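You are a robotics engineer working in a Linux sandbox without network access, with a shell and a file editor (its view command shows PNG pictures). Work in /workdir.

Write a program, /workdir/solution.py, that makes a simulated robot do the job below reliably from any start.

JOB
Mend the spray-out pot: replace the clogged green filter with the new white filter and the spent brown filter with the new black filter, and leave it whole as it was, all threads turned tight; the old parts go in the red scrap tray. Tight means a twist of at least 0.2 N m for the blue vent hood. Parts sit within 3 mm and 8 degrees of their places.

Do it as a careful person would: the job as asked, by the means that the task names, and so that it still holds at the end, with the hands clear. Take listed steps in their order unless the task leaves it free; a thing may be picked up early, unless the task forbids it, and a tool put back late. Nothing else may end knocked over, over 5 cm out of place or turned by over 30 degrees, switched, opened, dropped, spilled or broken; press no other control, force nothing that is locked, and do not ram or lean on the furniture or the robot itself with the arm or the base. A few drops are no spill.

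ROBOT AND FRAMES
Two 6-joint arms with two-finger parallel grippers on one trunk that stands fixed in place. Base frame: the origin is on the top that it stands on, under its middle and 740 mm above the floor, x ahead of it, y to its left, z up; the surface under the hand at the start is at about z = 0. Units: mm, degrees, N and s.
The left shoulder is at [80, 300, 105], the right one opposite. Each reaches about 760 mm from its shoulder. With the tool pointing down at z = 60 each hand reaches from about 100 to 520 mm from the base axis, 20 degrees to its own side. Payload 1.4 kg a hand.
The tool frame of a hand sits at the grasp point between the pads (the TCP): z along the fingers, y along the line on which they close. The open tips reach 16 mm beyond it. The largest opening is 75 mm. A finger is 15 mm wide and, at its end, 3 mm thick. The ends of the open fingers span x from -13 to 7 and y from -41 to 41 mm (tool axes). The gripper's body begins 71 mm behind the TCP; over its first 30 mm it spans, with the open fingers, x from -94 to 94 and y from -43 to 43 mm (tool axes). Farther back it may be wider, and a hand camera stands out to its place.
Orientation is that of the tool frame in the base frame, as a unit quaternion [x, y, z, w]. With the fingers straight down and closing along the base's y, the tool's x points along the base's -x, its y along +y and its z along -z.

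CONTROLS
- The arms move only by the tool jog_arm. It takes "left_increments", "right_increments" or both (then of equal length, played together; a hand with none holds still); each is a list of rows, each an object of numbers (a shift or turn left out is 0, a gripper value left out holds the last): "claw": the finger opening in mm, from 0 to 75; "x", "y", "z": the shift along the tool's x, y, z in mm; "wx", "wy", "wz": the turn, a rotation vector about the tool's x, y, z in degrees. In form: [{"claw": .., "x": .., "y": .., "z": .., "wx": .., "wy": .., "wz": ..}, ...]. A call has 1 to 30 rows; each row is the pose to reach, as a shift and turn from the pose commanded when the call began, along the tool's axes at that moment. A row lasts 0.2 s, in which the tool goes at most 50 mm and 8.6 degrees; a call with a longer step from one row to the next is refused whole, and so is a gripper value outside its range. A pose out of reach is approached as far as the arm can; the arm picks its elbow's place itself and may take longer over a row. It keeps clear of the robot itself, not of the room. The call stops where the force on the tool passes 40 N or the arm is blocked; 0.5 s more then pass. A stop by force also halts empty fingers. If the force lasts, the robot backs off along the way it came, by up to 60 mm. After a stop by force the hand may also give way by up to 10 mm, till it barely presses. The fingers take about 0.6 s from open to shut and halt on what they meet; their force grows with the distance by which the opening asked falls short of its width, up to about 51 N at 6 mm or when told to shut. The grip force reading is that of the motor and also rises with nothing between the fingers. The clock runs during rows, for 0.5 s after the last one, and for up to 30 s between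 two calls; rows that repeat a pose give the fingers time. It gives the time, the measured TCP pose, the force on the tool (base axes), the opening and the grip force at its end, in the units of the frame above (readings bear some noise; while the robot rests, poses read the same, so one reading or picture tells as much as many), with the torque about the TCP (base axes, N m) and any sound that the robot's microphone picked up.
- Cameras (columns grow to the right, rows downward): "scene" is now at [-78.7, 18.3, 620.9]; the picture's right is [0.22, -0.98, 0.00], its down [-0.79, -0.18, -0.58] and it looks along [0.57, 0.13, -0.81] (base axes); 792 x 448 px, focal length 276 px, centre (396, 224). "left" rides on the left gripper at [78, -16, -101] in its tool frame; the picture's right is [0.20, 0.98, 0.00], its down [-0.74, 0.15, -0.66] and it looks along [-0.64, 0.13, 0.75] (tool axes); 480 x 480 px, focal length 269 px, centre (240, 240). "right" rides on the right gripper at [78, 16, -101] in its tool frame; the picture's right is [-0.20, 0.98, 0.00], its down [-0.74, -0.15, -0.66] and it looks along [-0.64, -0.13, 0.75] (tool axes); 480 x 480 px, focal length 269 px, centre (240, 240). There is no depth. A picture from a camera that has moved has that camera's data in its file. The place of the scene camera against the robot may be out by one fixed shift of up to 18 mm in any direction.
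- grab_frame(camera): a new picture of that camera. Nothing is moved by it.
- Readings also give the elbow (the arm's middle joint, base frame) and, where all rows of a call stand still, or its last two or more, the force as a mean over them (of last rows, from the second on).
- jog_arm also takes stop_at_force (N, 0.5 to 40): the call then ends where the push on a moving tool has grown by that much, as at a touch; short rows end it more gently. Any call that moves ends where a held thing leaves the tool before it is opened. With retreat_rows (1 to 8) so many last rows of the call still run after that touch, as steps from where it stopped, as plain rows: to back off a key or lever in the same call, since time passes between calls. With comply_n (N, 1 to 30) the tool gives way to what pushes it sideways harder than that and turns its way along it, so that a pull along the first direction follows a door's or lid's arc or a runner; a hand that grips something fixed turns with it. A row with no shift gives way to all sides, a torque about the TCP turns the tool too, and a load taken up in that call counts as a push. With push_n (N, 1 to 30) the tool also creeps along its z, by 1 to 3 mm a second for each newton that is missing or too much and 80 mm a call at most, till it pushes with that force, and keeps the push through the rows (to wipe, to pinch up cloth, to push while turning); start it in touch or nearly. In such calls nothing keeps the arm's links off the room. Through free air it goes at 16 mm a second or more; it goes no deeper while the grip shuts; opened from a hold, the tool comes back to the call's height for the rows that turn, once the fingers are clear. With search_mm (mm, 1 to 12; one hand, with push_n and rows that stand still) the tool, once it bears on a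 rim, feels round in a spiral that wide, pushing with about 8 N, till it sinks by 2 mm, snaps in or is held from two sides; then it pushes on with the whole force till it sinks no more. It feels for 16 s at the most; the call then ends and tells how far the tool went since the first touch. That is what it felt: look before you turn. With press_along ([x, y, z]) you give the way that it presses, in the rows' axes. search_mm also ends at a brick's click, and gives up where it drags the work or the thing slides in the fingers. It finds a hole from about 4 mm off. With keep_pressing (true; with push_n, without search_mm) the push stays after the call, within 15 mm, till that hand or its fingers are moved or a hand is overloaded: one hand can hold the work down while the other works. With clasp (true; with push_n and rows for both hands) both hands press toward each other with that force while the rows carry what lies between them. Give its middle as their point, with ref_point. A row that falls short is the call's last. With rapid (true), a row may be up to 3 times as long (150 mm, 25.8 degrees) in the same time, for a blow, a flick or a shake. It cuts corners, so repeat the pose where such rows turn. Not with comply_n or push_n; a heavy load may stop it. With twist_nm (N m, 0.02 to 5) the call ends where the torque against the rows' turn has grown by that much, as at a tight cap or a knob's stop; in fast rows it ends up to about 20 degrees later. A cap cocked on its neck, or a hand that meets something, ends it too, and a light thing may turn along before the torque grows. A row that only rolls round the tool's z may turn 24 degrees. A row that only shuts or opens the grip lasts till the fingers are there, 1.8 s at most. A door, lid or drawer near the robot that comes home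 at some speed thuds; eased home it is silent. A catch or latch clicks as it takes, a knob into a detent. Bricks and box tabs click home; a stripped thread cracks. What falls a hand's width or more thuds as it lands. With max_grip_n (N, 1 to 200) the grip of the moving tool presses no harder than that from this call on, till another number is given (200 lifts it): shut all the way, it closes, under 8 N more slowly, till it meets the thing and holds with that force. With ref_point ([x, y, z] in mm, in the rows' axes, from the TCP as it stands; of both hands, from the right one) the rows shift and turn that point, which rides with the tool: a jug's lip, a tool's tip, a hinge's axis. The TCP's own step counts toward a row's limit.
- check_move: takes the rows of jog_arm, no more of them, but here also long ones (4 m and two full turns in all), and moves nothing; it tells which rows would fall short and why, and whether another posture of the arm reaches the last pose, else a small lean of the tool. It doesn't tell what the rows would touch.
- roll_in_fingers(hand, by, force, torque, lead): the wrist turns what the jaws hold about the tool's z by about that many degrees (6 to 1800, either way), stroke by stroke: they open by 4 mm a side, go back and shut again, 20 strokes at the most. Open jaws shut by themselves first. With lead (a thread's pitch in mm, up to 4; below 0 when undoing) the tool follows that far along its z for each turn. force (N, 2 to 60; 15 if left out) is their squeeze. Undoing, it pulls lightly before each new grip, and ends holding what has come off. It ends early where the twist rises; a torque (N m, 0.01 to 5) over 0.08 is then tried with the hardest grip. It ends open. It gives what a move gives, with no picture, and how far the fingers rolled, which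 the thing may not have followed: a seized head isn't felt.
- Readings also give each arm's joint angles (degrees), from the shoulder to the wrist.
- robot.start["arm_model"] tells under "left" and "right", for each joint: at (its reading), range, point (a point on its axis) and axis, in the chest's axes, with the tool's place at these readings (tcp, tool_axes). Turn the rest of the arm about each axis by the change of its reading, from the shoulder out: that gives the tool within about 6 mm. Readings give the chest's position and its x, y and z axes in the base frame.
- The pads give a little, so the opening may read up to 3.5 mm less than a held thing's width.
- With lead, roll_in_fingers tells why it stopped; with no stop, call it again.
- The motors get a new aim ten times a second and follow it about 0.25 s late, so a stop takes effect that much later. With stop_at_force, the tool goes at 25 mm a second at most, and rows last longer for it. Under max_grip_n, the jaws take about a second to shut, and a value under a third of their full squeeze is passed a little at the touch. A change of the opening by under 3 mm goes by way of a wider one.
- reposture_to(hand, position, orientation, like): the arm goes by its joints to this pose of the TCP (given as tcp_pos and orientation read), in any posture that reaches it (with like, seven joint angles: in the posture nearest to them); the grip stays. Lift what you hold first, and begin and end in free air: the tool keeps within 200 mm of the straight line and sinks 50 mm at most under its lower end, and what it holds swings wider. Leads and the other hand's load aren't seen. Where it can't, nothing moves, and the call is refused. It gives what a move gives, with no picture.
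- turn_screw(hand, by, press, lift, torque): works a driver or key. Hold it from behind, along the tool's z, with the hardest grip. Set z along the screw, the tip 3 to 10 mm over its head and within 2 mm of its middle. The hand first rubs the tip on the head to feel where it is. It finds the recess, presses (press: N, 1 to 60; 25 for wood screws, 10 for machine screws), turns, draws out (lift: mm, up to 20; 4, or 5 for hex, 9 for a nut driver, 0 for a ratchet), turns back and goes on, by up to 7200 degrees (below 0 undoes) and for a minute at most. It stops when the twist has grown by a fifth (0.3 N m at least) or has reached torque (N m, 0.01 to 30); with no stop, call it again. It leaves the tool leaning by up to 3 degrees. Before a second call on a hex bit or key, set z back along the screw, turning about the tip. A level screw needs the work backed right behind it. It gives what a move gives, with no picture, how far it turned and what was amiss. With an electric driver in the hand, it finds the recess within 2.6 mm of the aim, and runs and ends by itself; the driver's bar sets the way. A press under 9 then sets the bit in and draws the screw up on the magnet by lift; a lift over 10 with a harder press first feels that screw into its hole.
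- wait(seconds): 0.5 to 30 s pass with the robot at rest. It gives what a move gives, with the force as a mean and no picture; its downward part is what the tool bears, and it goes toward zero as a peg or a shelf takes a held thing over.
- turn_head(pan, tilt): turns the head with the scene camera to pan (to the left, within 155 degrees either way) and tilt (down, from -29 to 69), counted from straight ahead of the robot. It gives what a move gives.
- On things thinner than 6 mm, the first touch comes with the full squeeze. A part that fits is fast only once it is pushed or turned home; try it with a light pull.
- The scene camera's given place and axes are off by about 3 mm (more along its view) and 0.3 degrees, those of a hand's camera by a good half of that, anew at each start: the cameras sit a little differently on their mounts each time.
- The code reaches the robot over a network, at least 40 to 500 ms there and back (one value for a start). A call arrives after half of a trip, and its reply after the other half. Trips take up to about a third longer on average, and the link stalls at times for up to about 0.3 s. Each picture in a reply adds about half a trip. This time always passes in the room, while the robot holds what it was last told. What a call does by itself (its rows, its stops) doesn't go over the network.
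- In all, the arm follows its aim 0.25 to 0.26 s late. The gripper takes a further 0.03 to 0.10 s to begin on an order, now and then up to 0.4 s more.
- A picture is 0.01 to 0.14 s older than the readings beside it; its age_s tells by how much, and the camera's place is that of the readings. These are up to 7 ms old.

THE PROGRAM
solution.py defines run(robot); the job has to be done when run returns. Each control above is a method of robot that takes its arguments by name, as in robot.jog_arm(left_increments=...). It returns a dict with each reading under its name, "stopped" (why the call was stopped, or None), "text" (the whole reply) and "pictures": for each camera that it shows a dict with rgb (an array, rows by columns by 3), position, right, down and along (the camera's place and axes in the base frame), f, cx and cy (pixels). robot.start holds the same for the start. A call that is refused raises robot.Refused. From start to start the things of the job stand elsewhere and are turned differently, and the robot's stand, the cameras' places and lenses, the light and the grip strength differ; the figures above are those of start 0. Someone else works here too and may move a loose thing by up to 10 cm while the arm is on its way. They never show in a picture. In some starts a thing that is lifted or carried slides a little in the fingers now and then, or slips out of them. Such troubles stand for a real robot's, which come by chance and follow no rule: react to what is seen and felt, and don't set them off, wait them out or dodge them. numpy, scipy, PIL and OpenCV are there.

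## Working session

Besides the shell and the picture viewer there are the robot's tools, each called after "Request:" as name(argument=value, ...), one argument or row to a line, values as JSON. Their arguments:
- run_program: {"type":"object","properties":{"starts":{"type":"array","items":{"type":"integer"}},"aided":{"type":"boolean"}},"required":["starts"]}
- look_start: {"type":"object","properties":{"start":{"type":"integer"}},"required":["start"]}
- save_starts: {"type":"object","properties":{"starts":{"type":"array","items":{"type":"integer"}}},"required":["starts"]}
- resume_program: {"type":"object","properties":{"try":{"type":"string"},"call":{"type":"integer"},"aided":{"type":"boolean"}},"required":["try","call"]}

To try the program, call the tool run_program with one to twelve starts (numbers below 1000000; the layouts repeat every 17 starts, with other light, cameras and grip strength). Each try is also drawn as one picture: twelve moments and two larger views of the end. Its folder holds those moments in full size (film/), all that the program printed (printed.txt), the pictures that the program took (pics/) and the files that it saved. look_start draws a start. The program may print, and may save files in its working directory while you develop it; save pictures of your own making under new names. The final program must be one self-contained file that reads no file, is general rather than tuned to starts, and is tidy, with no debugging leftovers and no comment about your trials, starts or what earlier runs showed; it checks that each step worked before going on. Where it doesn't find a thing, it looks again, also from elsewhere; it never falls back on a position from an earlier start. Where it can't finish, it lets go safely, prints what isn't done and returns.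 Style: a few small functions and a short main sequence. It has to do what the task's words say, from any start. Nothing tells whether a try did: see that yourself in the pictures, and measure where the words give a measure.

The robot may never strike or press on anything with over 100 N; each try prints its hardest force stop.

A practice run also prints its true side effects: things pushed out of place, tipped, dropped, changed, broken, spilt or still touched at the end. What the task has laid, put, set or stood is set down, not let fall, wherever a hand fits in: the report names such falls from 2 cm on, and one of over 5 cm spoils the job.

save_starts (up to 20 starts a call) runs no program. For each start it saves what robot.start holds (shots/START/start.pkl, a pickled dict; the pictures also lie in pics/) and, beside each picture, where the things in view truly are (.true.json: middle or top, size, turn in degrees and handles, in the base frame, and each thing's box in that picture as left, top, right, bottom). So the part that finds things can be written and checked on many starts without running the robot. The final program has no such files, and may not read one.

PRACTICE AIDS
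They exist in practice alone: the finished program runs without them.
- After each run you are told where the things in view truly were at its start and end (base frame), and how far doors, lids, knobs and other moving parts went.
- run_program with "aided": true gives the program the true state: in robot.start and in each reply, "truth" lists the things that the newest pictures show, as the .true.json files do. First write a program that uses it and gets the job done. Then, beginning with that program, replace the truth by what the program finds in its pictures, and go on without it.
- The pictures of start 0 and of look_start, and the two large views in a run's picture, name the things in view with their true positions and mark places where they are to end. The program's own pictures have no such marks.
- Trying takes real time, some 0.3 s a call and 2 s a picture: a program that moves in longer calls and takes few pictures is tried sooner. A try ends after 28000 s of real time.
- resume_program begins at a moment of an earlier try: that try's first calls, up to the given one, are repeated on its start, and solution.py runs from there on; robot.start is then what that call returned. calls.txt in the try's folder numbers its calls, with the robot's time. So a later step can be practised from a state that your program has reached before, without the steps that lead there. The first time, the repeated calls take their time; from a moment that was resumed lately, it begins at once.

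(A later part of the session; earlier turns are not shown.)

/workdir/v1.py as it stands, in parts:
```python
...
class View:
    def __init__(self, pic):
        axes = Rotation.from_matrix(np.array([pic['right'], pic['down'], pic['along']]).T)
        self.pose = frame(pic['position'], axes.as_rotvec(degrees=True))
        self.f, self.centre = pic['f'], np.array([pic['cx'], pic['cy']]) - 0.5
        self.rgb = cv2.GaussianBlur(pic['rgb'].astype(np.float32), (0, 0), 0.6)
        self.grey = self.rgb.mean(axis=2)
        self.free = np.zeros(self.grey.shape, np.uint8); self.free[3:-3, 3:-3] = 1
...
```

View /workdir/pics/z.png

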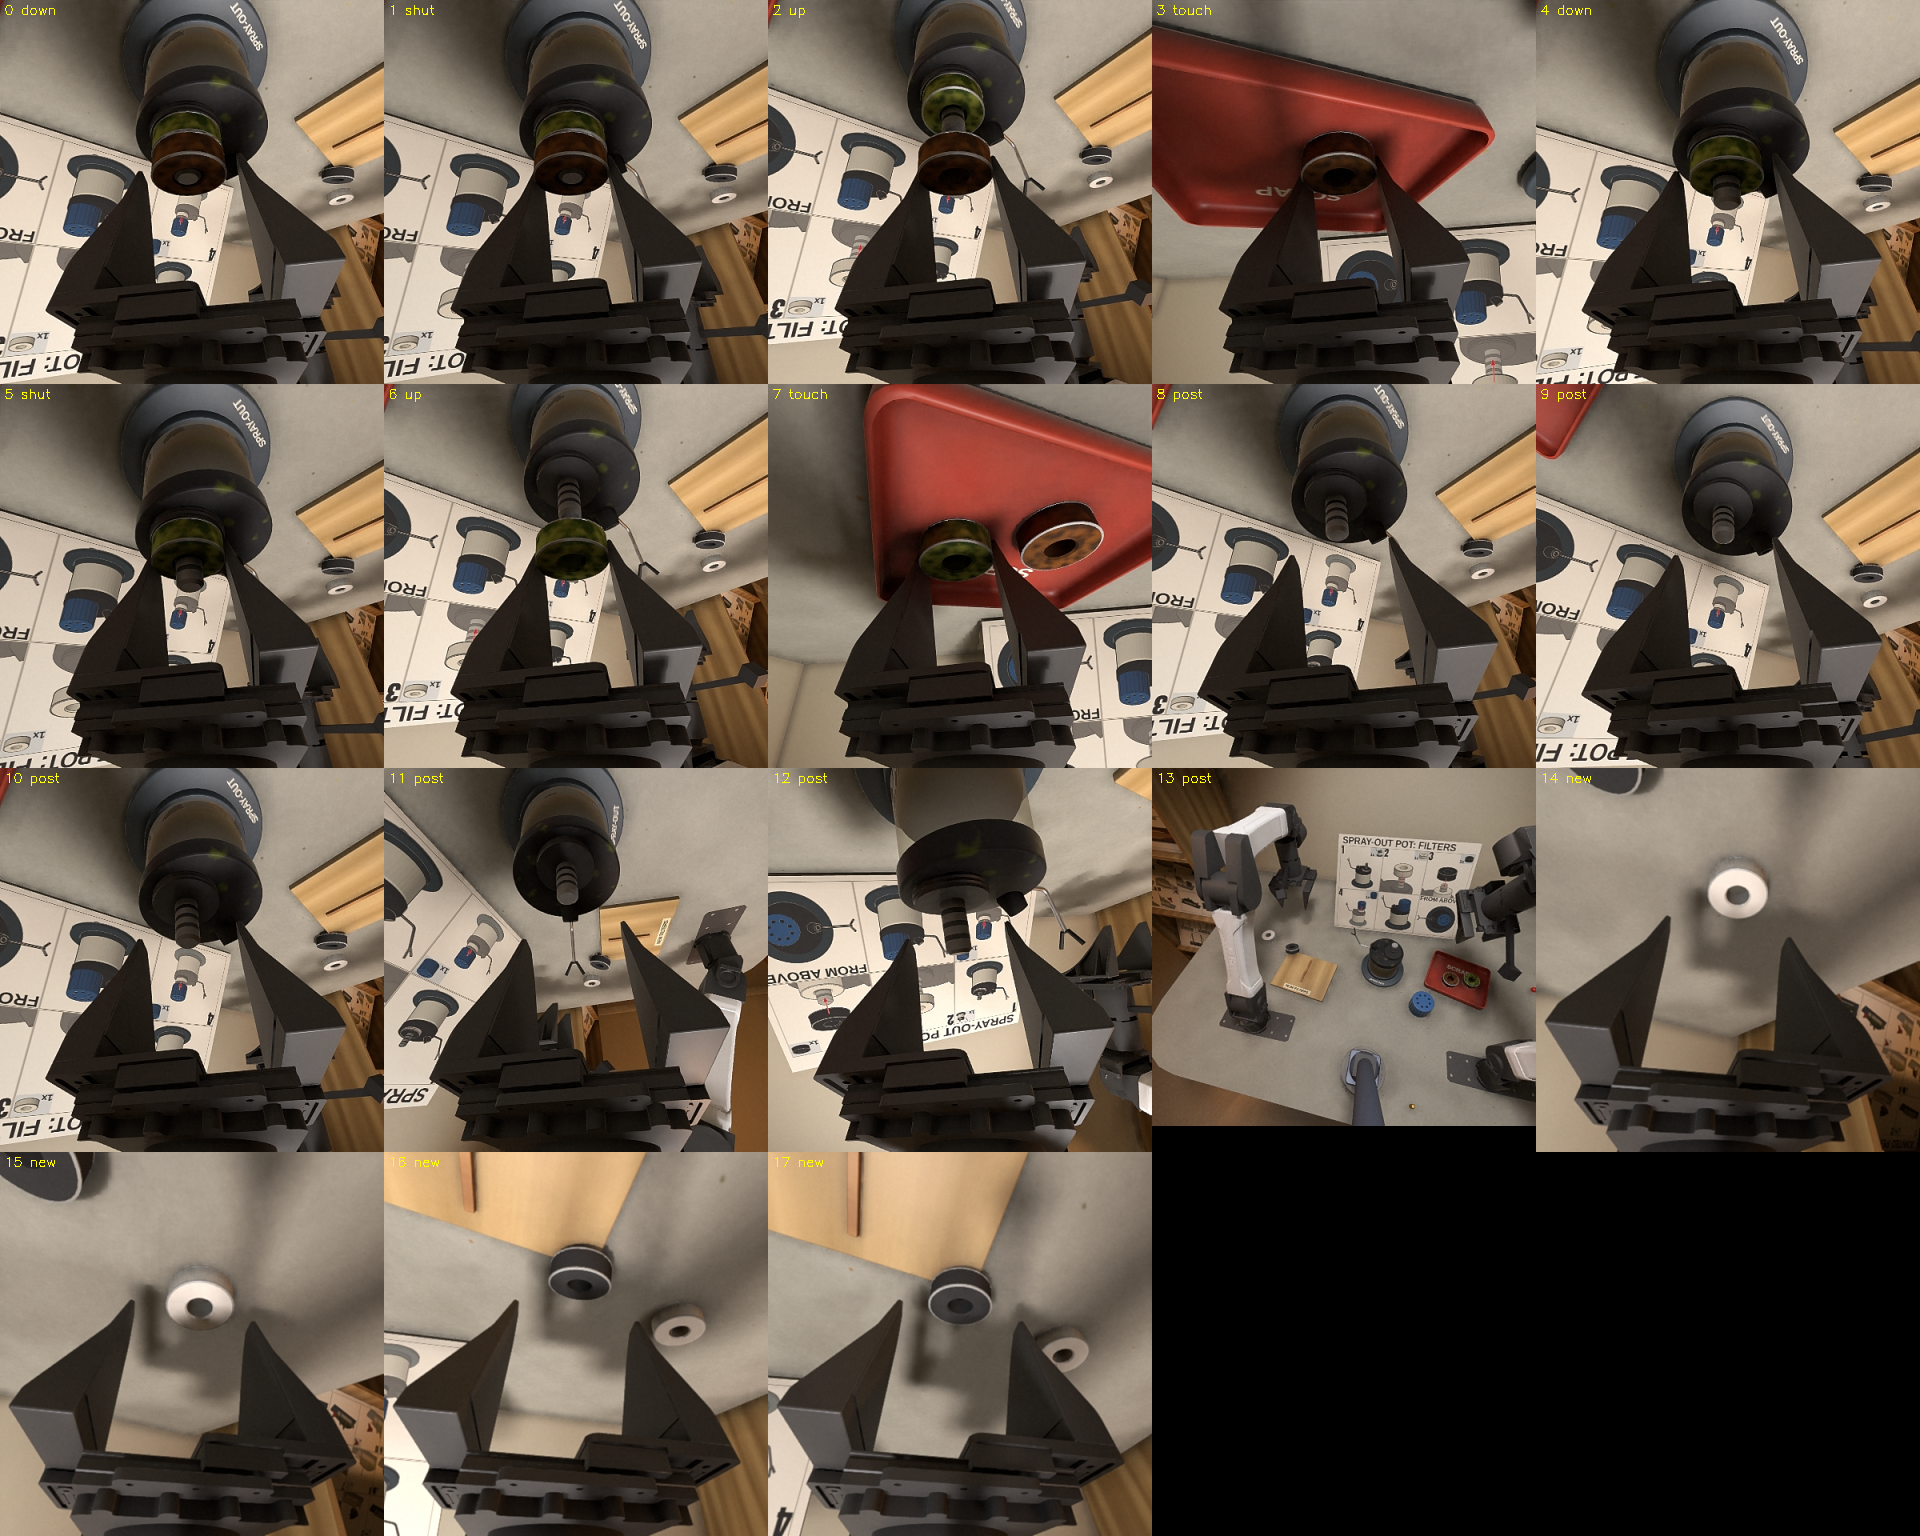

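```bash
cd /workdir; cp -r src src_old; cat > src/a_geometry.py <<'E'
"""Mend the spray-out pot: hood off, old filters to the scrap tray, new ones on, hood tight.

The head camera finds things roughly. Every grip and fit is then aimed with the hand's own camera,
by matching the outline of the thing to the picture, because the arms' readings are millimetres
and degrees off. The hands lean outward, as the wrist cannot point straight down at the height of
the hood, and so the hood is turned in strokes of the whole hand about the hood's axis.

Poses are 4 x 4 matrices; units are mm, degrees, N and N m.
"""
from functools import cached_property
from itertools import product

import cv2
import numpy as np
from numpy.linalg import inv, norm
from scipy import ndimage
from scipy.spatial.distance import cdist
from scipy.spatial.transform import Rotation


class Trouble(Exception):
    """A step did not work."""


# ---------------------------------------------------------------- geometry

AHEAD, LEFT, UP = np.eye(3)


def frame(at=(0, 0, 0), turn=(0, 0, 0)):
    """The pose at a point, turned by a rotation vector. Takes arrays of both as well."""
    at, turn = np.broadcast_arrays(at, turn)
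    pose = np.zeros(at.shape[:-1] + (4, 4))
    axes = Rotation.from_rotvec(np.radians(turn).reshape(-1, 3)).as_matrix()
    pose[..., :3, :3], pose[..., :3, 3], pose[..., 3, 3] = axes.reshape(at.shape + (3,)), at, 1
    return pose


def spin(angle, axis=UP):
    return frame(turn=np.multiply.outer(angle, axis))


def rise(height):
    return frame(np.multiply.outer(height, UP))


def turn_of(pose):
    return Rotation.from_matrix(pose[..., :3, :3]).as_rotvec(degrees=True)


def apply(pose, points):
    return np.asarray(points, float) @ pose[:3, :3].T + pose[:3, 3]


def upright(at, axis=UP):
    """The pose at a point with z along an axis, reached by the least tilt."""
    return frame(at, angle_between(axis, UP) * unit(np.cross(UP, axis)))


def unspun(pose):
    return upright(pose[:3, 3], pose[:3, 2])


def between(start, end, count=100):
    """Poses on the straight way from one pose to another."""
    share, change = np.linspace(0, 1, count)[:, None], inv(start) @ end
    return start @ frame(share * change[:3, 3], share * turn_of(change))


def apart(a, b):
    return norm(a[:3, 3] - b[:3, 3])


def unit(v):
    return v / (norm(v, axis=-1, keepdims=True) + 1e-9)


def heading_of(v):
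    return np.degrees(np.arctan2(v[..., 1], v[..., 0]))


def angle_between(a, b):
    return np.degrees(np.arccos(np.clip(unit(a) @ unit(b), -1, 1)))


def circle(count):
    angles = np.linspace(0, 2 * np.pi, count, endpoint=False)
    return np.c_[np.cos(angles), np.sin(angles), np.zeros(count)]


def grid(xs, ys):
    return np.stack(np.meshgrid(xs, ys, 0.0, indexing='ij'), axis=-1)[:, :, 0]


E
cat > src/b_shapes.py <<'E'
# ---------------------------------------------------------------- shapes

ANY, DARK, BRIGHT, LIGHT_LINE, DARK_LINE = range(5)  # how an edge looks; DARK: darker inside


class Shape:
    """The edges that a thing shows. They run anticlockwise as seen, with the thing on their left.

    drums (x, radius, bottom, top) are solid and hide edges; rings (x, y, radius, z, look) are level
    circles; sides (x, radius, bottom, top, look) are a drum's contours; lines are (start, end, look).
    """

    def __init__(self, drums=(), rings=(), sides=(), lines=()):
        self.drums, self.rings, self.sides, self.lines = drums, rings, sides, lines

    def edges(self, eye):
        """Points, directions and looks of the edges that are visible from eye."""
        runs, lines = [], list(self.lines)
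        for x, y, radius, z, look in self.rings:
            out = circle(int(np.clip(3 * radius, 10, 72)))
            runs.append(([x, y, z] + radius * out, out[:, [1, 0, 2]] * [-1, 1, 0], [look] * len(out)))
        for (x, radius, bottom, top, look), way in product(self.sides, (1, -1)):
            to_eye = eye[:2] - [x, 0]
            angle = np.arctan2(to_eye[1], to_eye[0]) + way * np.arccos(min(radius / norm(to_eye), 1))
            ends = [(x + radius * np.cos(angle), radius * np.sin(angle), z) for z in (bottom, top)]
            lines.append((*ends[::way], look))
        for start, end, look in lines:
            span = np.subtract(end, start)
            count = int(np.clip(norm(span) / 3, 2, 16))
            along = (np.arange(count)[:, None] + 0.5) / count
            runs.append((start + along * span, np.tile(unit(span), (count, 1)), [look] * count))
        points, directions, looks = (np.concatenate(column) for column in zip(*runs))
        seen, ray = np.ones(len(points), bool), eye - points
        for x, radius, bottom, top in self.drums:
            enter, leave = np.sort(([bottom + 0.4, top - 0.4] - points[:, 2:]) / ray[:, 2:]).clip(0, 1).T
            off = points[:, :2] - [x, 0]
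            nearest = np.clip(-(off * ray[:, :2]).sum(1) / (ray[:, :2] ** 2).sum(1), enter, leave)
            seen &= (leave <= enter) | (norm(off + nearest[:, None] * ray[:, :2], axis=1) > radius - 0.4)
        return points[seen], directions[seen], looks[seen]


def chain(corners, look):
    return [(a, b, look) for a, b in zip(corners, corners[1:])]


# The pot's origin is the foot of its post, on top of the threaded neck; x points away from the fork.
POST_FOOT, POST_HEIGHT, HOOD_SEAT, THREAD_LENGTH = 106, 33, -8, 6
POT_DRUMS = [(0, 8, 0, 31), (0, 24, -8, 0), (-17, 48, -24, -9), (-17, 43, -84, -24), (-17, 47, -96, -83),
             (-17, 66, -106, -96)]
POT_RINGS = [(-17, 0, 47.8, -10.7, ANY), (-17, 0, 47.9, -23.7, DARK), (-17, 0, 66.2, -96.4, ANY),
             (-17, 0, 66, -106, DARK), (-17, 0, 47, -96.3, DARK)]
POT_SIDES = [(-17, 48, -24, -10, ANY)]
HOODED_POT = Shape(POT_DRUMS + [(0, 29, -8, 44)], POT_RINGS, POT_SIDES + [(0, 29, 0, 36, ANY)] * 2)
POST_RINGS = [(0, 0, 8, z, DARK_LINE) for z in (7, 15, 23)] + [(0, 0, 24, 0, ANY)]
OPEN_POTS = [Shape(POT_DRUMS + [(0, 22.5, 0, stack)] * bool(stack), POT_RINGS + POST_RINGS,
                   POT_SIDES + [(0, 8, 0, 30, ANY)] + [(0, 22.5, 0, stack, ANY)] * 2 * bool(stack))
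             for stack in (0, 16, 32)]

# A filter's and the hood's origin is the middle of its underside.
WHITE_FILTER = Shape([(0, 22.4, 0, 16)], [(0, 0, 22.2, 16, BRIGHT), (0, 0, 9.3, 16, DARK), (0, 0, 22.4, 0, ANY)],
                     [(0, 22.4, 1, 15, ANY)])
DARK_FILTER = Shape([(0, 22, 0, 15.5)], [(0, 0, 22.3, 15.4, LIGHT_LINE), (0, 0, 9.3, 16, ANY),
                                         (0, 0, 22.5, 0, DARK)], [(0, 22.4, 2, 14, ANY)])
HOOD = Shape([(0, 28.6, 0, 45.5)],
             [(0, 0, 28.7, 45.3, ANY), (0, 0, 29.3, 0.5, ANY)] + [(x, y, 3, 46, DARK) for x, y, _ in 17 * circle(8)],
             [(0, 29, 2, 44, ANY)])

# The leaflet's origin is the middle of its foot; it leans back toward x.
LEAFLET_TOP = np.array([190, 0, 265])
LEAFLET = Shape(lines=chain([210 * LEFT, -210 * LEFT, LEAFLET_TOP - 210 * LEFT, LEAFLET_TOP + 210 * LEFT, 210 * LEFT],
                            BRIGHT))

# The contour of one finger in the tool frame, y counted outward from its pad.
FINGER = np.array([[-44.5, 0.7, -34.6], [-6.9, 0, 14.5], [5.6, 0, 15.2], [7.1, 2.1, 14.1], [7.7, 6.6, -13.4],
                   [-4.6, 31.7, -46.1]])


def finger_contours(gap):
    one = FINGER + gap / 2 * LEFT
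    return one[::-1], one * [1, -1, 1]


E
cat > src/c_vision.py <<'E'
# ---------------------------------------------------------------- seeing

CELL = 2.5
PLAN = grid(np.arange(-60, 640, CELL), np.arange(-600, 600, CELL))  # the table from above
WORKSPACE = (PLAN[..., 0] > 20) & (norm(abs(PLAN) - [60, 300, 0], axis=-1) < 540)


class View:
    """A picture with its camera. `free` marks the pixels that the hand does not cover."""

    def __init__(self, picture, shift=(0, 0, 0)):
        axes = Rotation.from_matrix(np.array([picture['right'], picture['down'], picture['along']]).T)
        self.pose = frame(np.add(picture['position'], shift), axes.as_rotvec(degrees=True))
        self.focal, self.centre = picture['f'], np.array([picture['cx'], picture['cy']]) - 0.5
        self.rgb = cv2.GaussianBlur(picture['rgb'].astype(np.float32), (0, 0), 0.6)
        self.grey = self.rgb.mean(axis=2)
        self.free = np.pad(np.ones(np.subtract(self.grey.shape, 6), np.uint8), 3)

    def project(self, points):
        local = apply(inv(self.pose), points)
        return local[..., :2] / np.maximum(local[..., 2:], 1) * self.focal + self.centre

    def cover(self, points):
        hull = cv2.convexHull(self.project(points).round().astype(np.int32))
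        cv2.fillConvexPoly(self.free, hull, 0)
        cv2.polylines(self.free, [hull], True, 0, 3)

    @staticmethod
    def sample(image, pixels):
        count = pixels.size // 2
        rows = np.resize(pixels.astype(np.float32), (count // 1024 + 1, 1024, 2))
        values = cv2.remap(image, rows, None, cv2.INTER_LINEAR).reshape(-1, *image.shape[2:])
        return values[:count].reshape(pixels.shape[:-1] + image.shape[2:])

    def at(self, image, points):
        return self.sample(image, self.project(points))

    @cached_property
    def tones(self):
        """Lightness, redness and blueness as logarithms, against the table's colour."""
        red, green, blue = np.moveaxis(np.log(self.rgb + 4), -1, 0)
        tones = np.dstack([np.log(self.grey + 4), red - green, blue - green])
        table = self.at(tones, PLAN[WORKSPACE & (self.at(self.free, PLAN) > 0) & (PLAN[..., 0] < 450)])
        greyish = table[(table[:, 1] < 0.45) & (table[:, 0] > 3.7)]
        return tones - np.median(greyish if len(greyish) else tones.reshape(-1, 3), axis=0)

    def trace(self, shape, pose):
        """The shape's edges: points, their pixels, outward normals in the picture, looks."""
        points, directions, looks = shape.edges(apply(inv(pose), self.pose[:3, 3]))
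        pixels = self.project(apply(pose, points))
        along = unit(self.project(apply(pose, points + directions)) - pixels)
        return points, pixels, along[:, ::-1] * [-1, 1], looks

    def contrast(self, pixels, normals, looks, reach):
        """Offsets along the normals, and how well the picture shows each edge at them."""
        offsets = np.arange(-reach - 2, reach + 2.1, 0.5)
        grey = self.sample(self.grey, pixels[..., None, :] + offsets[:, None] * normals[:, None])
        step = grey[..., 6:-2] - grey[..., 2:-6]
        inner, outer = grey[..., 4:-4] - grey[..., :-8], grey[..., 4:-4] - grey[..., 8:]
        found = np.choose(looks[:, None], [abs(step), step, -step, np.minimum(inner, outer),
                                           -np.maximum(inner, outer)])
        return offsets[4:-4], found / (grey.mean(axis=-1, keepdims=True) + 10)

    def nearest_edges(self, pixels, normals, looks, reach):
        """How far along its normal each edge lies, and a weight for it."""
        offsets, found = self.contrast(pixels, normals, looks, reach + 0.5)
        peaks = np.where(found[:, 1:-1] >= np.maximum(found[:, :-2], found[:, 2:]), found[:, 1:-1], 0).clip(0)
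        best = np.argmax(np.sqrt(peaks) * np.exp(-0.5 * (offsets[1:-1] / reach) ** 2), axis=1)
        rows = np.arange(len(best))
        a, b, c = (found[rows, best + k] for k in range(3))
        fraction = np.clip((c - a) / np.maximum(2 * b - a - c, 1e-6), -1, 1)
        return offsets[best + 1] + fraction / 4, np.clip((peaks[rows, best] - 0.03) / 0.15, 0, 1)


def fit(view, shape, start, spread, reaches=(5, 4, 3, 2, 1.5, 1.5)):
    """Draw a pose onto the picture's edges. spread: how far its shift and turn may plausibly be off.

    Returns the share of the outline that matches, and the pose.
    """
    change, stiffness = np.zeros(6), np.array(spread, float) ** -2
    for reach in reaches:
        trials = change + 0.1 * np.eye(7, 6, -1)
        pose, *nearby = start @ frame(trials[:, :3], trials[:, 3:])
        traced = view.trace(shape, pose)
        shown = view.sample(view.free, traced[1]) > 0
        if shown.mean() < 0.3:
            return 0.0, start
        points, pixels, normals, looks = (column[shown] for column in traced)
        offsets, weights = view.nearest_edges(pixels, normals, looks, reach)
        slopes = 10 * ((view.project([apply(near, points) for near in nearby]) - pixels) * normals).sum(axis=2).T
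        step = np.zeros(6)
        for _ in range(4):
            trust = 0.5 * weights / (1 + (4 * (offsets - slopes @ step) / reach) ** 2)
            step = np.linalg.solve(slopes.T @ (trust[:, None] * slopes) + np.diag(stiffness),
                                   slopes.T @ (trust * offsets) - stiffness * change)
        change += step
    match = np.mean(weights * np.exp(-((offsets - slopes @ step) / 0.7) ** 2))
    return float(match), start @ frame(change[:3], change[3:])


def best_of(scored):
    return max(scored, key=lambda entry: entry[0], default=(0.0, None))


def search(view, shape, guesses, radius, spread):
    """Slide each guessed pose about within a radius, fit the likeliest, return the best match and pose."""
    steps = CELL * np.arange(-(radius // CELL), radius // CELL + 1)
    shifts = grid(steps, steps).reshape(-1, 3)
    starts = []
    for guess in guesses:
        points, _, normals, looks = (column[::2] for column in view.trace(shape, guess))
        pixels = view.project(apply(guess, points) + shifts[:, None])
        shown = view.sample(view.free, pixels) > 0
        strength = np.clip(view.contrast(pixels, normals, looks, 1.5)[1].max(axis=-1) / 0.3, 0, 1)
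        scores = (strength * shown).sum(axis=1) / np.maximum(shown.sum(axis=1), 0.5 * len(points))
        for _ in range(2):
            best = scores.argmax()
            starts.append((scores[best], frame(shifts[best]) @ guess))
            scores[norm(shifts - shifts[best], axis=1) < 6] = 0
    starts.sort(key=lambda entry: -entry[0])
    return best_of(fit(view, shape, pose, spread) for score, pose in starts[:6] if score > 0)


def patches(view, image, z, inside, outside, least, count, headings=(0,), size=40, region=WORKSPACE):
    """Poses at height z where the image is higher inside than outside (tests on x and y), best first."""
    shown = view.at(view.free, PLAN + z * UP).astype(np.float32)
    plan = view.at(image.astype(np.float32), PLAN + z * UP) * shown
    steps = np.arange(-size, size + 1, CELL)

    def mean_over(test, heading):
        kernel = test(*apply(spin(-heading), grid(steps, steps)).T[:2]).T.astype(np.float32)
        return cv2.filter2D(plan, -1, kernel) / np.maximum(cv2.filter2D(shown, -1, kernel), kernel.sum() / 2)

    scores = np.array([mean_over(inside, heading) - mean_over(outside, heading) for heading in headings])
    best = scores.max(axis=0) * region
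    peaks = np.argwhere((best == ndimage.maximum_filter(best, 13)) & (best > least))
    return [frame(PLAN[i, j] + z * UP, headings[scores[:, i, j].argmax()] * UP)
            for i, j in sorted(peaks, key=lambda cell: -best[tuple(cell)])[:count]]


def band(inner, outer):
    return lambda x, y: (np.hypot(x, y) >= inner) & (np.hypot(x, y) <= outer)


E
cat > dv.py <<'E'
"""dev helpers on top of src"""
import sys,pickle,json,time,glob
import numpy as np
def load(parts='a-z',g=None):
    g={} if g is None else g
    for f in sorted(glob.glob(f'/workdir/src/[{parts}]_*.py')): exec(compile(open(f).read(),f,'exec'),g)
    return g
np.set_printoptions(precision=1,suppress=True,linewidth=200)
def start(i):
    s=pickle.load(open(f'/workdir/shots/{i}/start.pkl','rb'))
    T={t['name']:t for t in json.load(open(f'/workdir/shots/{i}/pics/000_scene.true.json'))['things']}
    return s,T
def overlay(view,items,scale=3,crop=None,gamma=.7,text=''):
    import cv2
    im=(255*(view.rgb/255)**gamma)[:,:,::-1].astype(np.uint8)
    im=np.where(view.free[...,None]>0,im,im//2+np.array([40,0,0],np.uint8))
    im=cv2.resize(im,None,fx=scale,fy=scale,interpolation=cv2.INTER_CUBIC)
    for k,(shape,pose) in enumerate(items):
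        for p in view.trace(shape,pose)[1]:
            if abs(p).max()<5000: cv2.circle(im,tuple(((p+.5)*scale*16-8).astype(int)),12,[(0,255,0),(0,0,255),(255,255,0),(255,0,255)][k%4],-1,cv2.LINE_AA,4)
    if crop is not None:
        x0,y0,x1,y1=(np.array(crop)*scale).astype(int); P=1000; im=np.pad(im,((P,P),(P,P),(0,0)))[y0+P:y1+P,x0+P:x1+P].copy()
    cv2.putText(im,text,(4,14),0,.45,(0,255,255),1)
    return im
def sheet(ims,nc,out='/workdir/pics/z.png'):
    import cv2
    H=max(i.shape[0] for i in ims);W=max(i.shape[1] for i in ims)
    ims=[np.pad(i,((0,H-i.shape[0]),(0,W-i.shape[1]),(0,0))) for i in ims]
    while len(ims)%nc: ims.append(ims[0]*0)
    cv2.imwrite(out,np.vstack([np.hstack(ims[k:k+nc]) for k in range(0,len(ims),nc)]))
E
cat > t_leaf.py <<'E'
from dv import *
load('a-c',globals())
ims=[]
for i in (0,2,4,7,14,16):
    s,T=start(i); v=View(s['pictures']['scene']); lf=T['spray-out pot leaflet']
    p=frame([*lf['centre'][:2],0],(lf['yaw']+90)*UP)@frame((-96,0,0))
    h=T['blue vent hood']; m,hp=search(v,HOOD,frame(np.array(h['centre'])-23*UP)@spin(np.arange(0,45,9)),30,(5,5,5,1,1,10))
    print(i,m,hp[:3,3]+23*UP-h['centre'])
    ims.append(overlay(v,[(LEAFLET,p),(HOOD,hp)],2,(230,0,620,260),text=str(i)))
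    for hand in ('left','right'):
        w=View(s['pictures'][hand]); tool=frame(s[hand+'_tcp_pos'],Rotation.from_quat(s[hand+'_orientation']).as_rotvec(degrees=True))
        for look in (DARK,BRIGHT):
            sh=Shape(lines=[l for c in finger_contours(s[hand+'_finger_gap']) for l in chain(c,look)])
            m,q=fit(w,sh,tool,(2,2,2,.01,.01,.01),(8,6,4,3,2,1.5)); print('   ',hand,look,round(m,2),(inv(tool)@q)[:3,3])
sheet(ims,2)
E
python t_leaf.py
```

```text
0 0.7719946167672593 [ 0.6 -8.9  5.3]
    left 1 0.72 [ 0.   1.2 -0.6]
    left 2 0.02 [-0.4 -0.6 -0.2]
    right 1 0.54 [-2.5 -1.7  0.8]
    right 2 0.06 [-1.2  0.8 -0.7]
2 0.7637411045693973 [-4.4 -9.8  5.5]
    left 1 0.7 [ 0.3 -0.9  0.4]
    left 2 0.04 [ 1.1 -1.   0.5]
    right 1 0.56 [-1.8 -0.9 -0.3]
    right 2 0.02 [ 0.  -0.2 -0. ]
4 0.6844190109522162 [ 4.7 -4.2  6. ]
    left 1 0.62 [ 0.2 -0.2  1.3]
    left 2 0.03 [ 0.7 -1.5  0.4]
    right 1 0.64 [-0.9 -1.2  1.4]
    right 2 0.0 [-0.9  1.9 -0.2]
7 0.8059928048493712 [-4.1 -0.   2.9]
    left 1 0.67 [-1.9  0.1  1.3]
    left 2 0.02 [ 1.1 -1.5  0.4]
    right 1 0.7 [0.1 1.2 1.2]
    right 2 0.06 [-0.2 -1.7 -0.4]
14 0.737355602333786 [0.3 5.3 4. ]
    left 1 0.69 [ 1.1 -0.9  0.7]
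    left 2 0.06 [1.2 0.4 0.3]
    right 1 0.73 [ 1.7  3.1 -1.6]
    right 2 0.04 [-0.2 -0.6 -0.2]
16 0.8182314516700284 [-3.9 -4.4  4.2]
    left 1 0.72 [ 1.8  0.2 -1.3]
    left 2 0.02 [-1.5  2.8 -0.5]
    right 1 0.59 [ 3.2 -0.5 -0.3]
    right 2 0.03 [0.8 1.1 0.3]
```

View /workdir/pics/z.png

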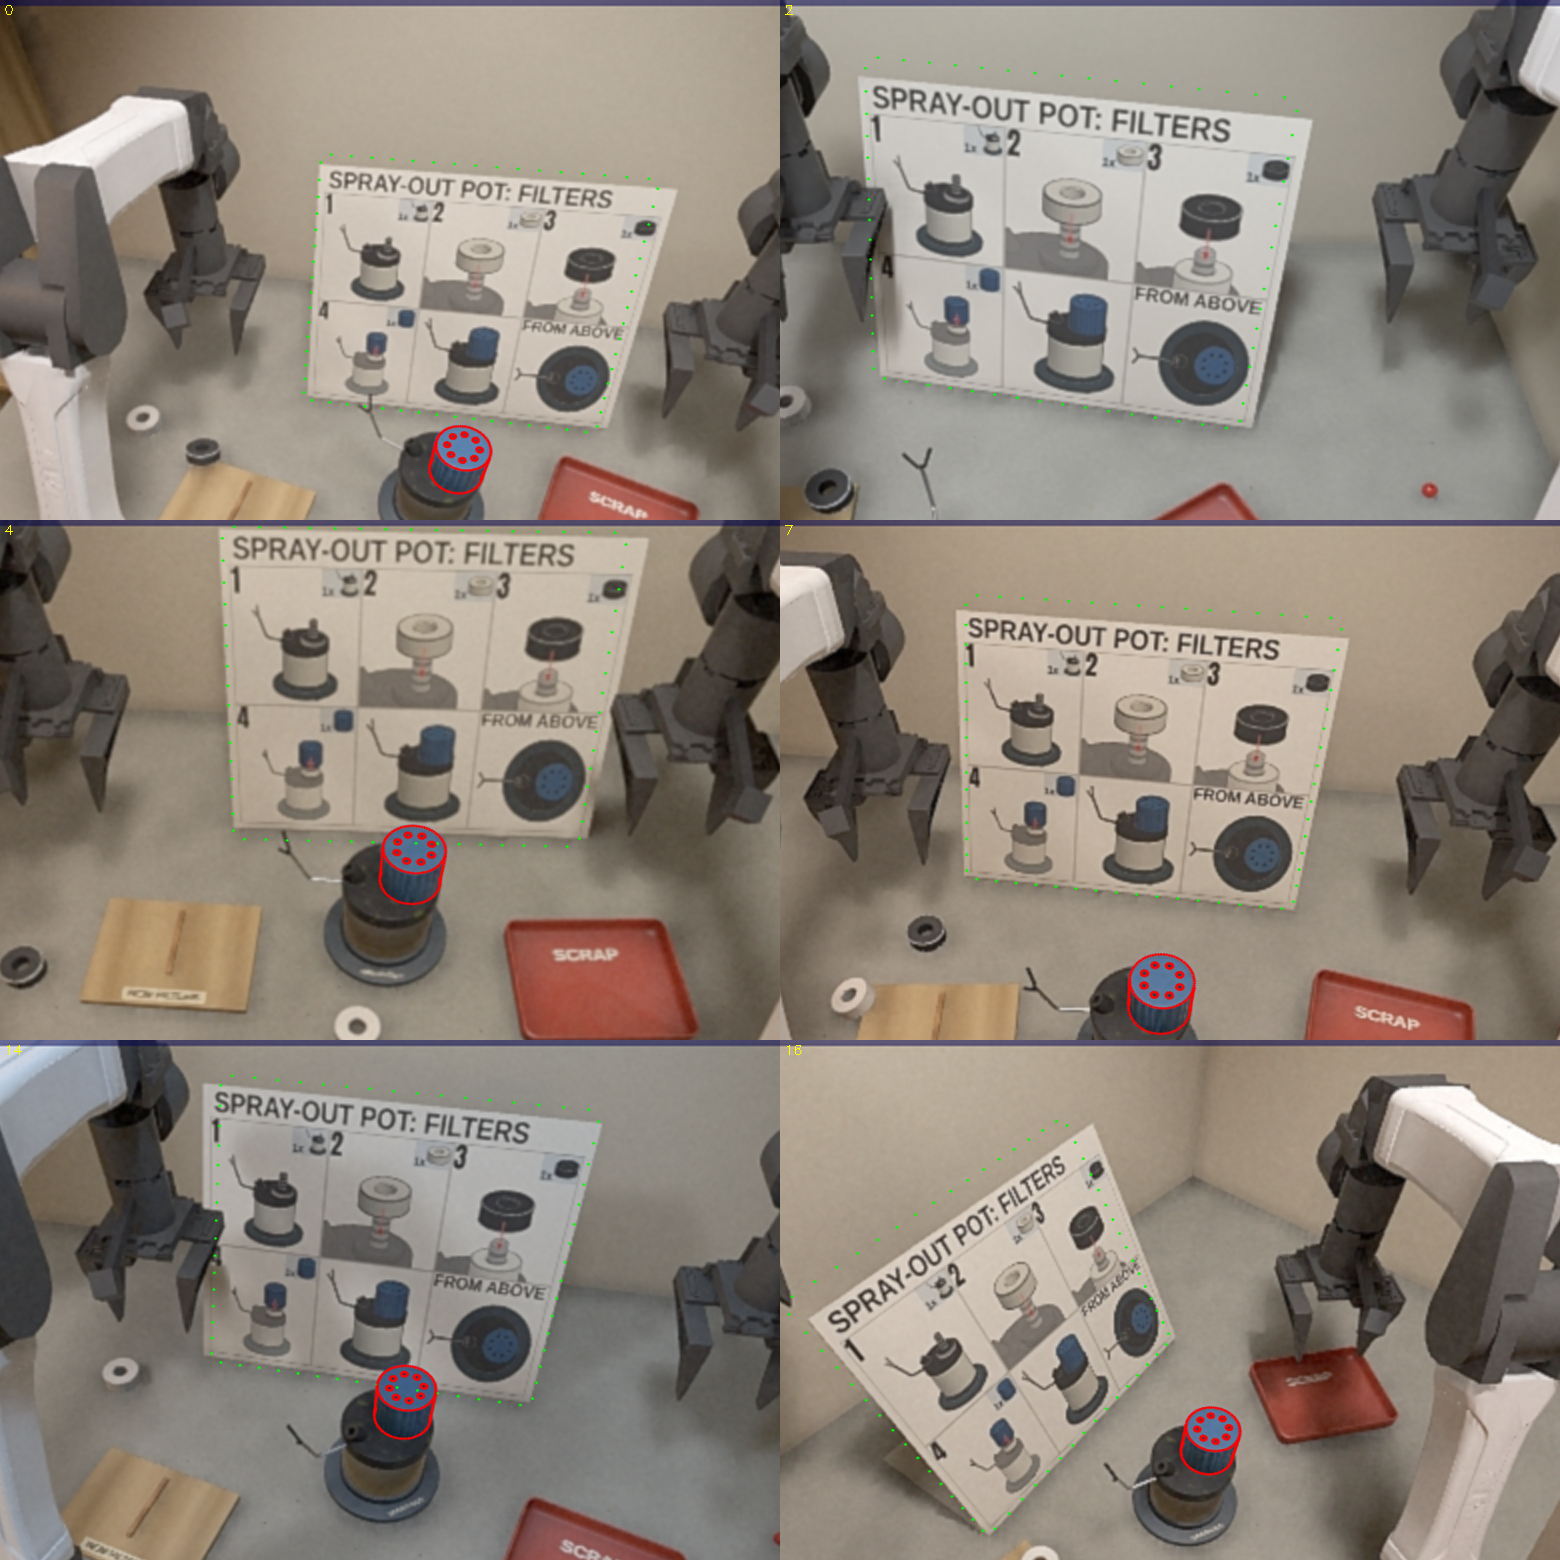

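```bash
cd /workdir; cat > t_leaf2.py <<'E'
from dv import *
load('a-c',globals())
V=[]
for i in range(0,33):
    s,T=start(i); v=View(s['pictures']['scene']); lf=T['spray-out pot leaflet']
    V.append((v,frame([*lf['centre'][:2],0],(lf['yaw']+90)*UP)@frame((-96,0,0))))
for d in (110,125,140,155,170):
  for hh in (263,):
    top=np.array([d,0,hh]); sh=Shape(lines=chain([210 * LEFT, -210 * LEFT, top - 210 * LEFT, top + 210 * LEFT, 210 * LEFT],BRIGHT))
    R=[fit(v,sh,p,(10,10,10,.3,.3,.5),(10,8,6,4,3,2)) for v,p in V]
    D=np.array([(inv(p)@q)[:3,3] for (v,p),(m,q) in zip(V,R)])
    print(d,hh,np.mean([r[0] for r in R]).round(2),np.median(D,0),D.std(0))
E
python t_leaf2.py
```

```text
110 263 0.49 [11.  -1.8 -0.7] [5.7 5.5 4.6]
125 263 0.52 [ 6.7 -1.6  5.3] [4.9 5.4 3.9]
140 263 0.67 [ 0.5 -1.8 13.9] [3.9 5.6 5.1]
155 263 0.71 [-1.7 -1.5 10.1] [7.2 5.3 6.2]
170 263 0.61 [-2.8 -1.   7.4] [12.6  5.9 11. ]
```

```bash
cd /workdir; cat > t_leaf2.py <<'E'
from dv import *
load('a-c',globals())
V=[]
for i in range(0,33):
    s,T=start(i); v=View(s['pictures']['scene']); lf=T['spray-out pot leaflet']
    V.append((v,frame([*lf['centre'][:2],0],(lf['yaw']+90)*UP)@frame((-96,0,0))))
for d,hh,w in product((143,150,157),(263,268),(212,216)):
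    top=np.array([d,0,hh]); sh=Shape(lines=chain([w * LEFT, -w * LEFT, top - w * LEFT, top + w * LEFT, w * LEFT],BRIGHT))
    R=[fit(v,sh,p,(10,10,10,.3,.3,.5),(10,8,6,4,3,2)) for v,p in V]
    D=np.array([(inv(p)@q)[:3,3] for (v,p),(m,q) in zip(V,R)])
    print(d,hh,w,np.mean([r[0] for r in R]).round(2),np.median(D,0),D.std(0))
E
python t_leaf2.py
```

```text
143 263 212 0.67 [ 4.2 -1.8 10. ] [4.1 5.7 5.3]
143 263 216 0.72 [14.4 -1.8 -5.1] [5.2 6.1 3.5]
143 268 212 0.81 [ 5.4 -1.   6.3] [4.9 5.7 3.4]
143 268 216 0.64 [11.2 -2.2  1. ] [5.9 6.2 4.8]
150 263 212 0.87 [ 3.3 -1.1  8.3] [5.  5.7 3.7]
150 263 216 0.71 [12.5 -1.7  2.3] [5.3 6.1 4.6]
150 268 212 0.75 [ 4.5 -1.7  4.1] [5.3 5.7 4. ]
150 268 216 0.81 [12.2 -1.8 -1.8] [5.2 6.1 3.4]
157 263 212 0.72 [ 2.  -1.7  6.7] [5.4 5.7 4. ]
157 263 216 0.84 [ 9.5 -1.7  0.9] [5.2 6.1 3.5]
157 268 212 0.75 [ 0.7 -1.   4.7] [7.7 5.9 6.1]
157 268 216 0.79 [11.3 -1.6 -3.6] [5.1 6.2 3.6]
```

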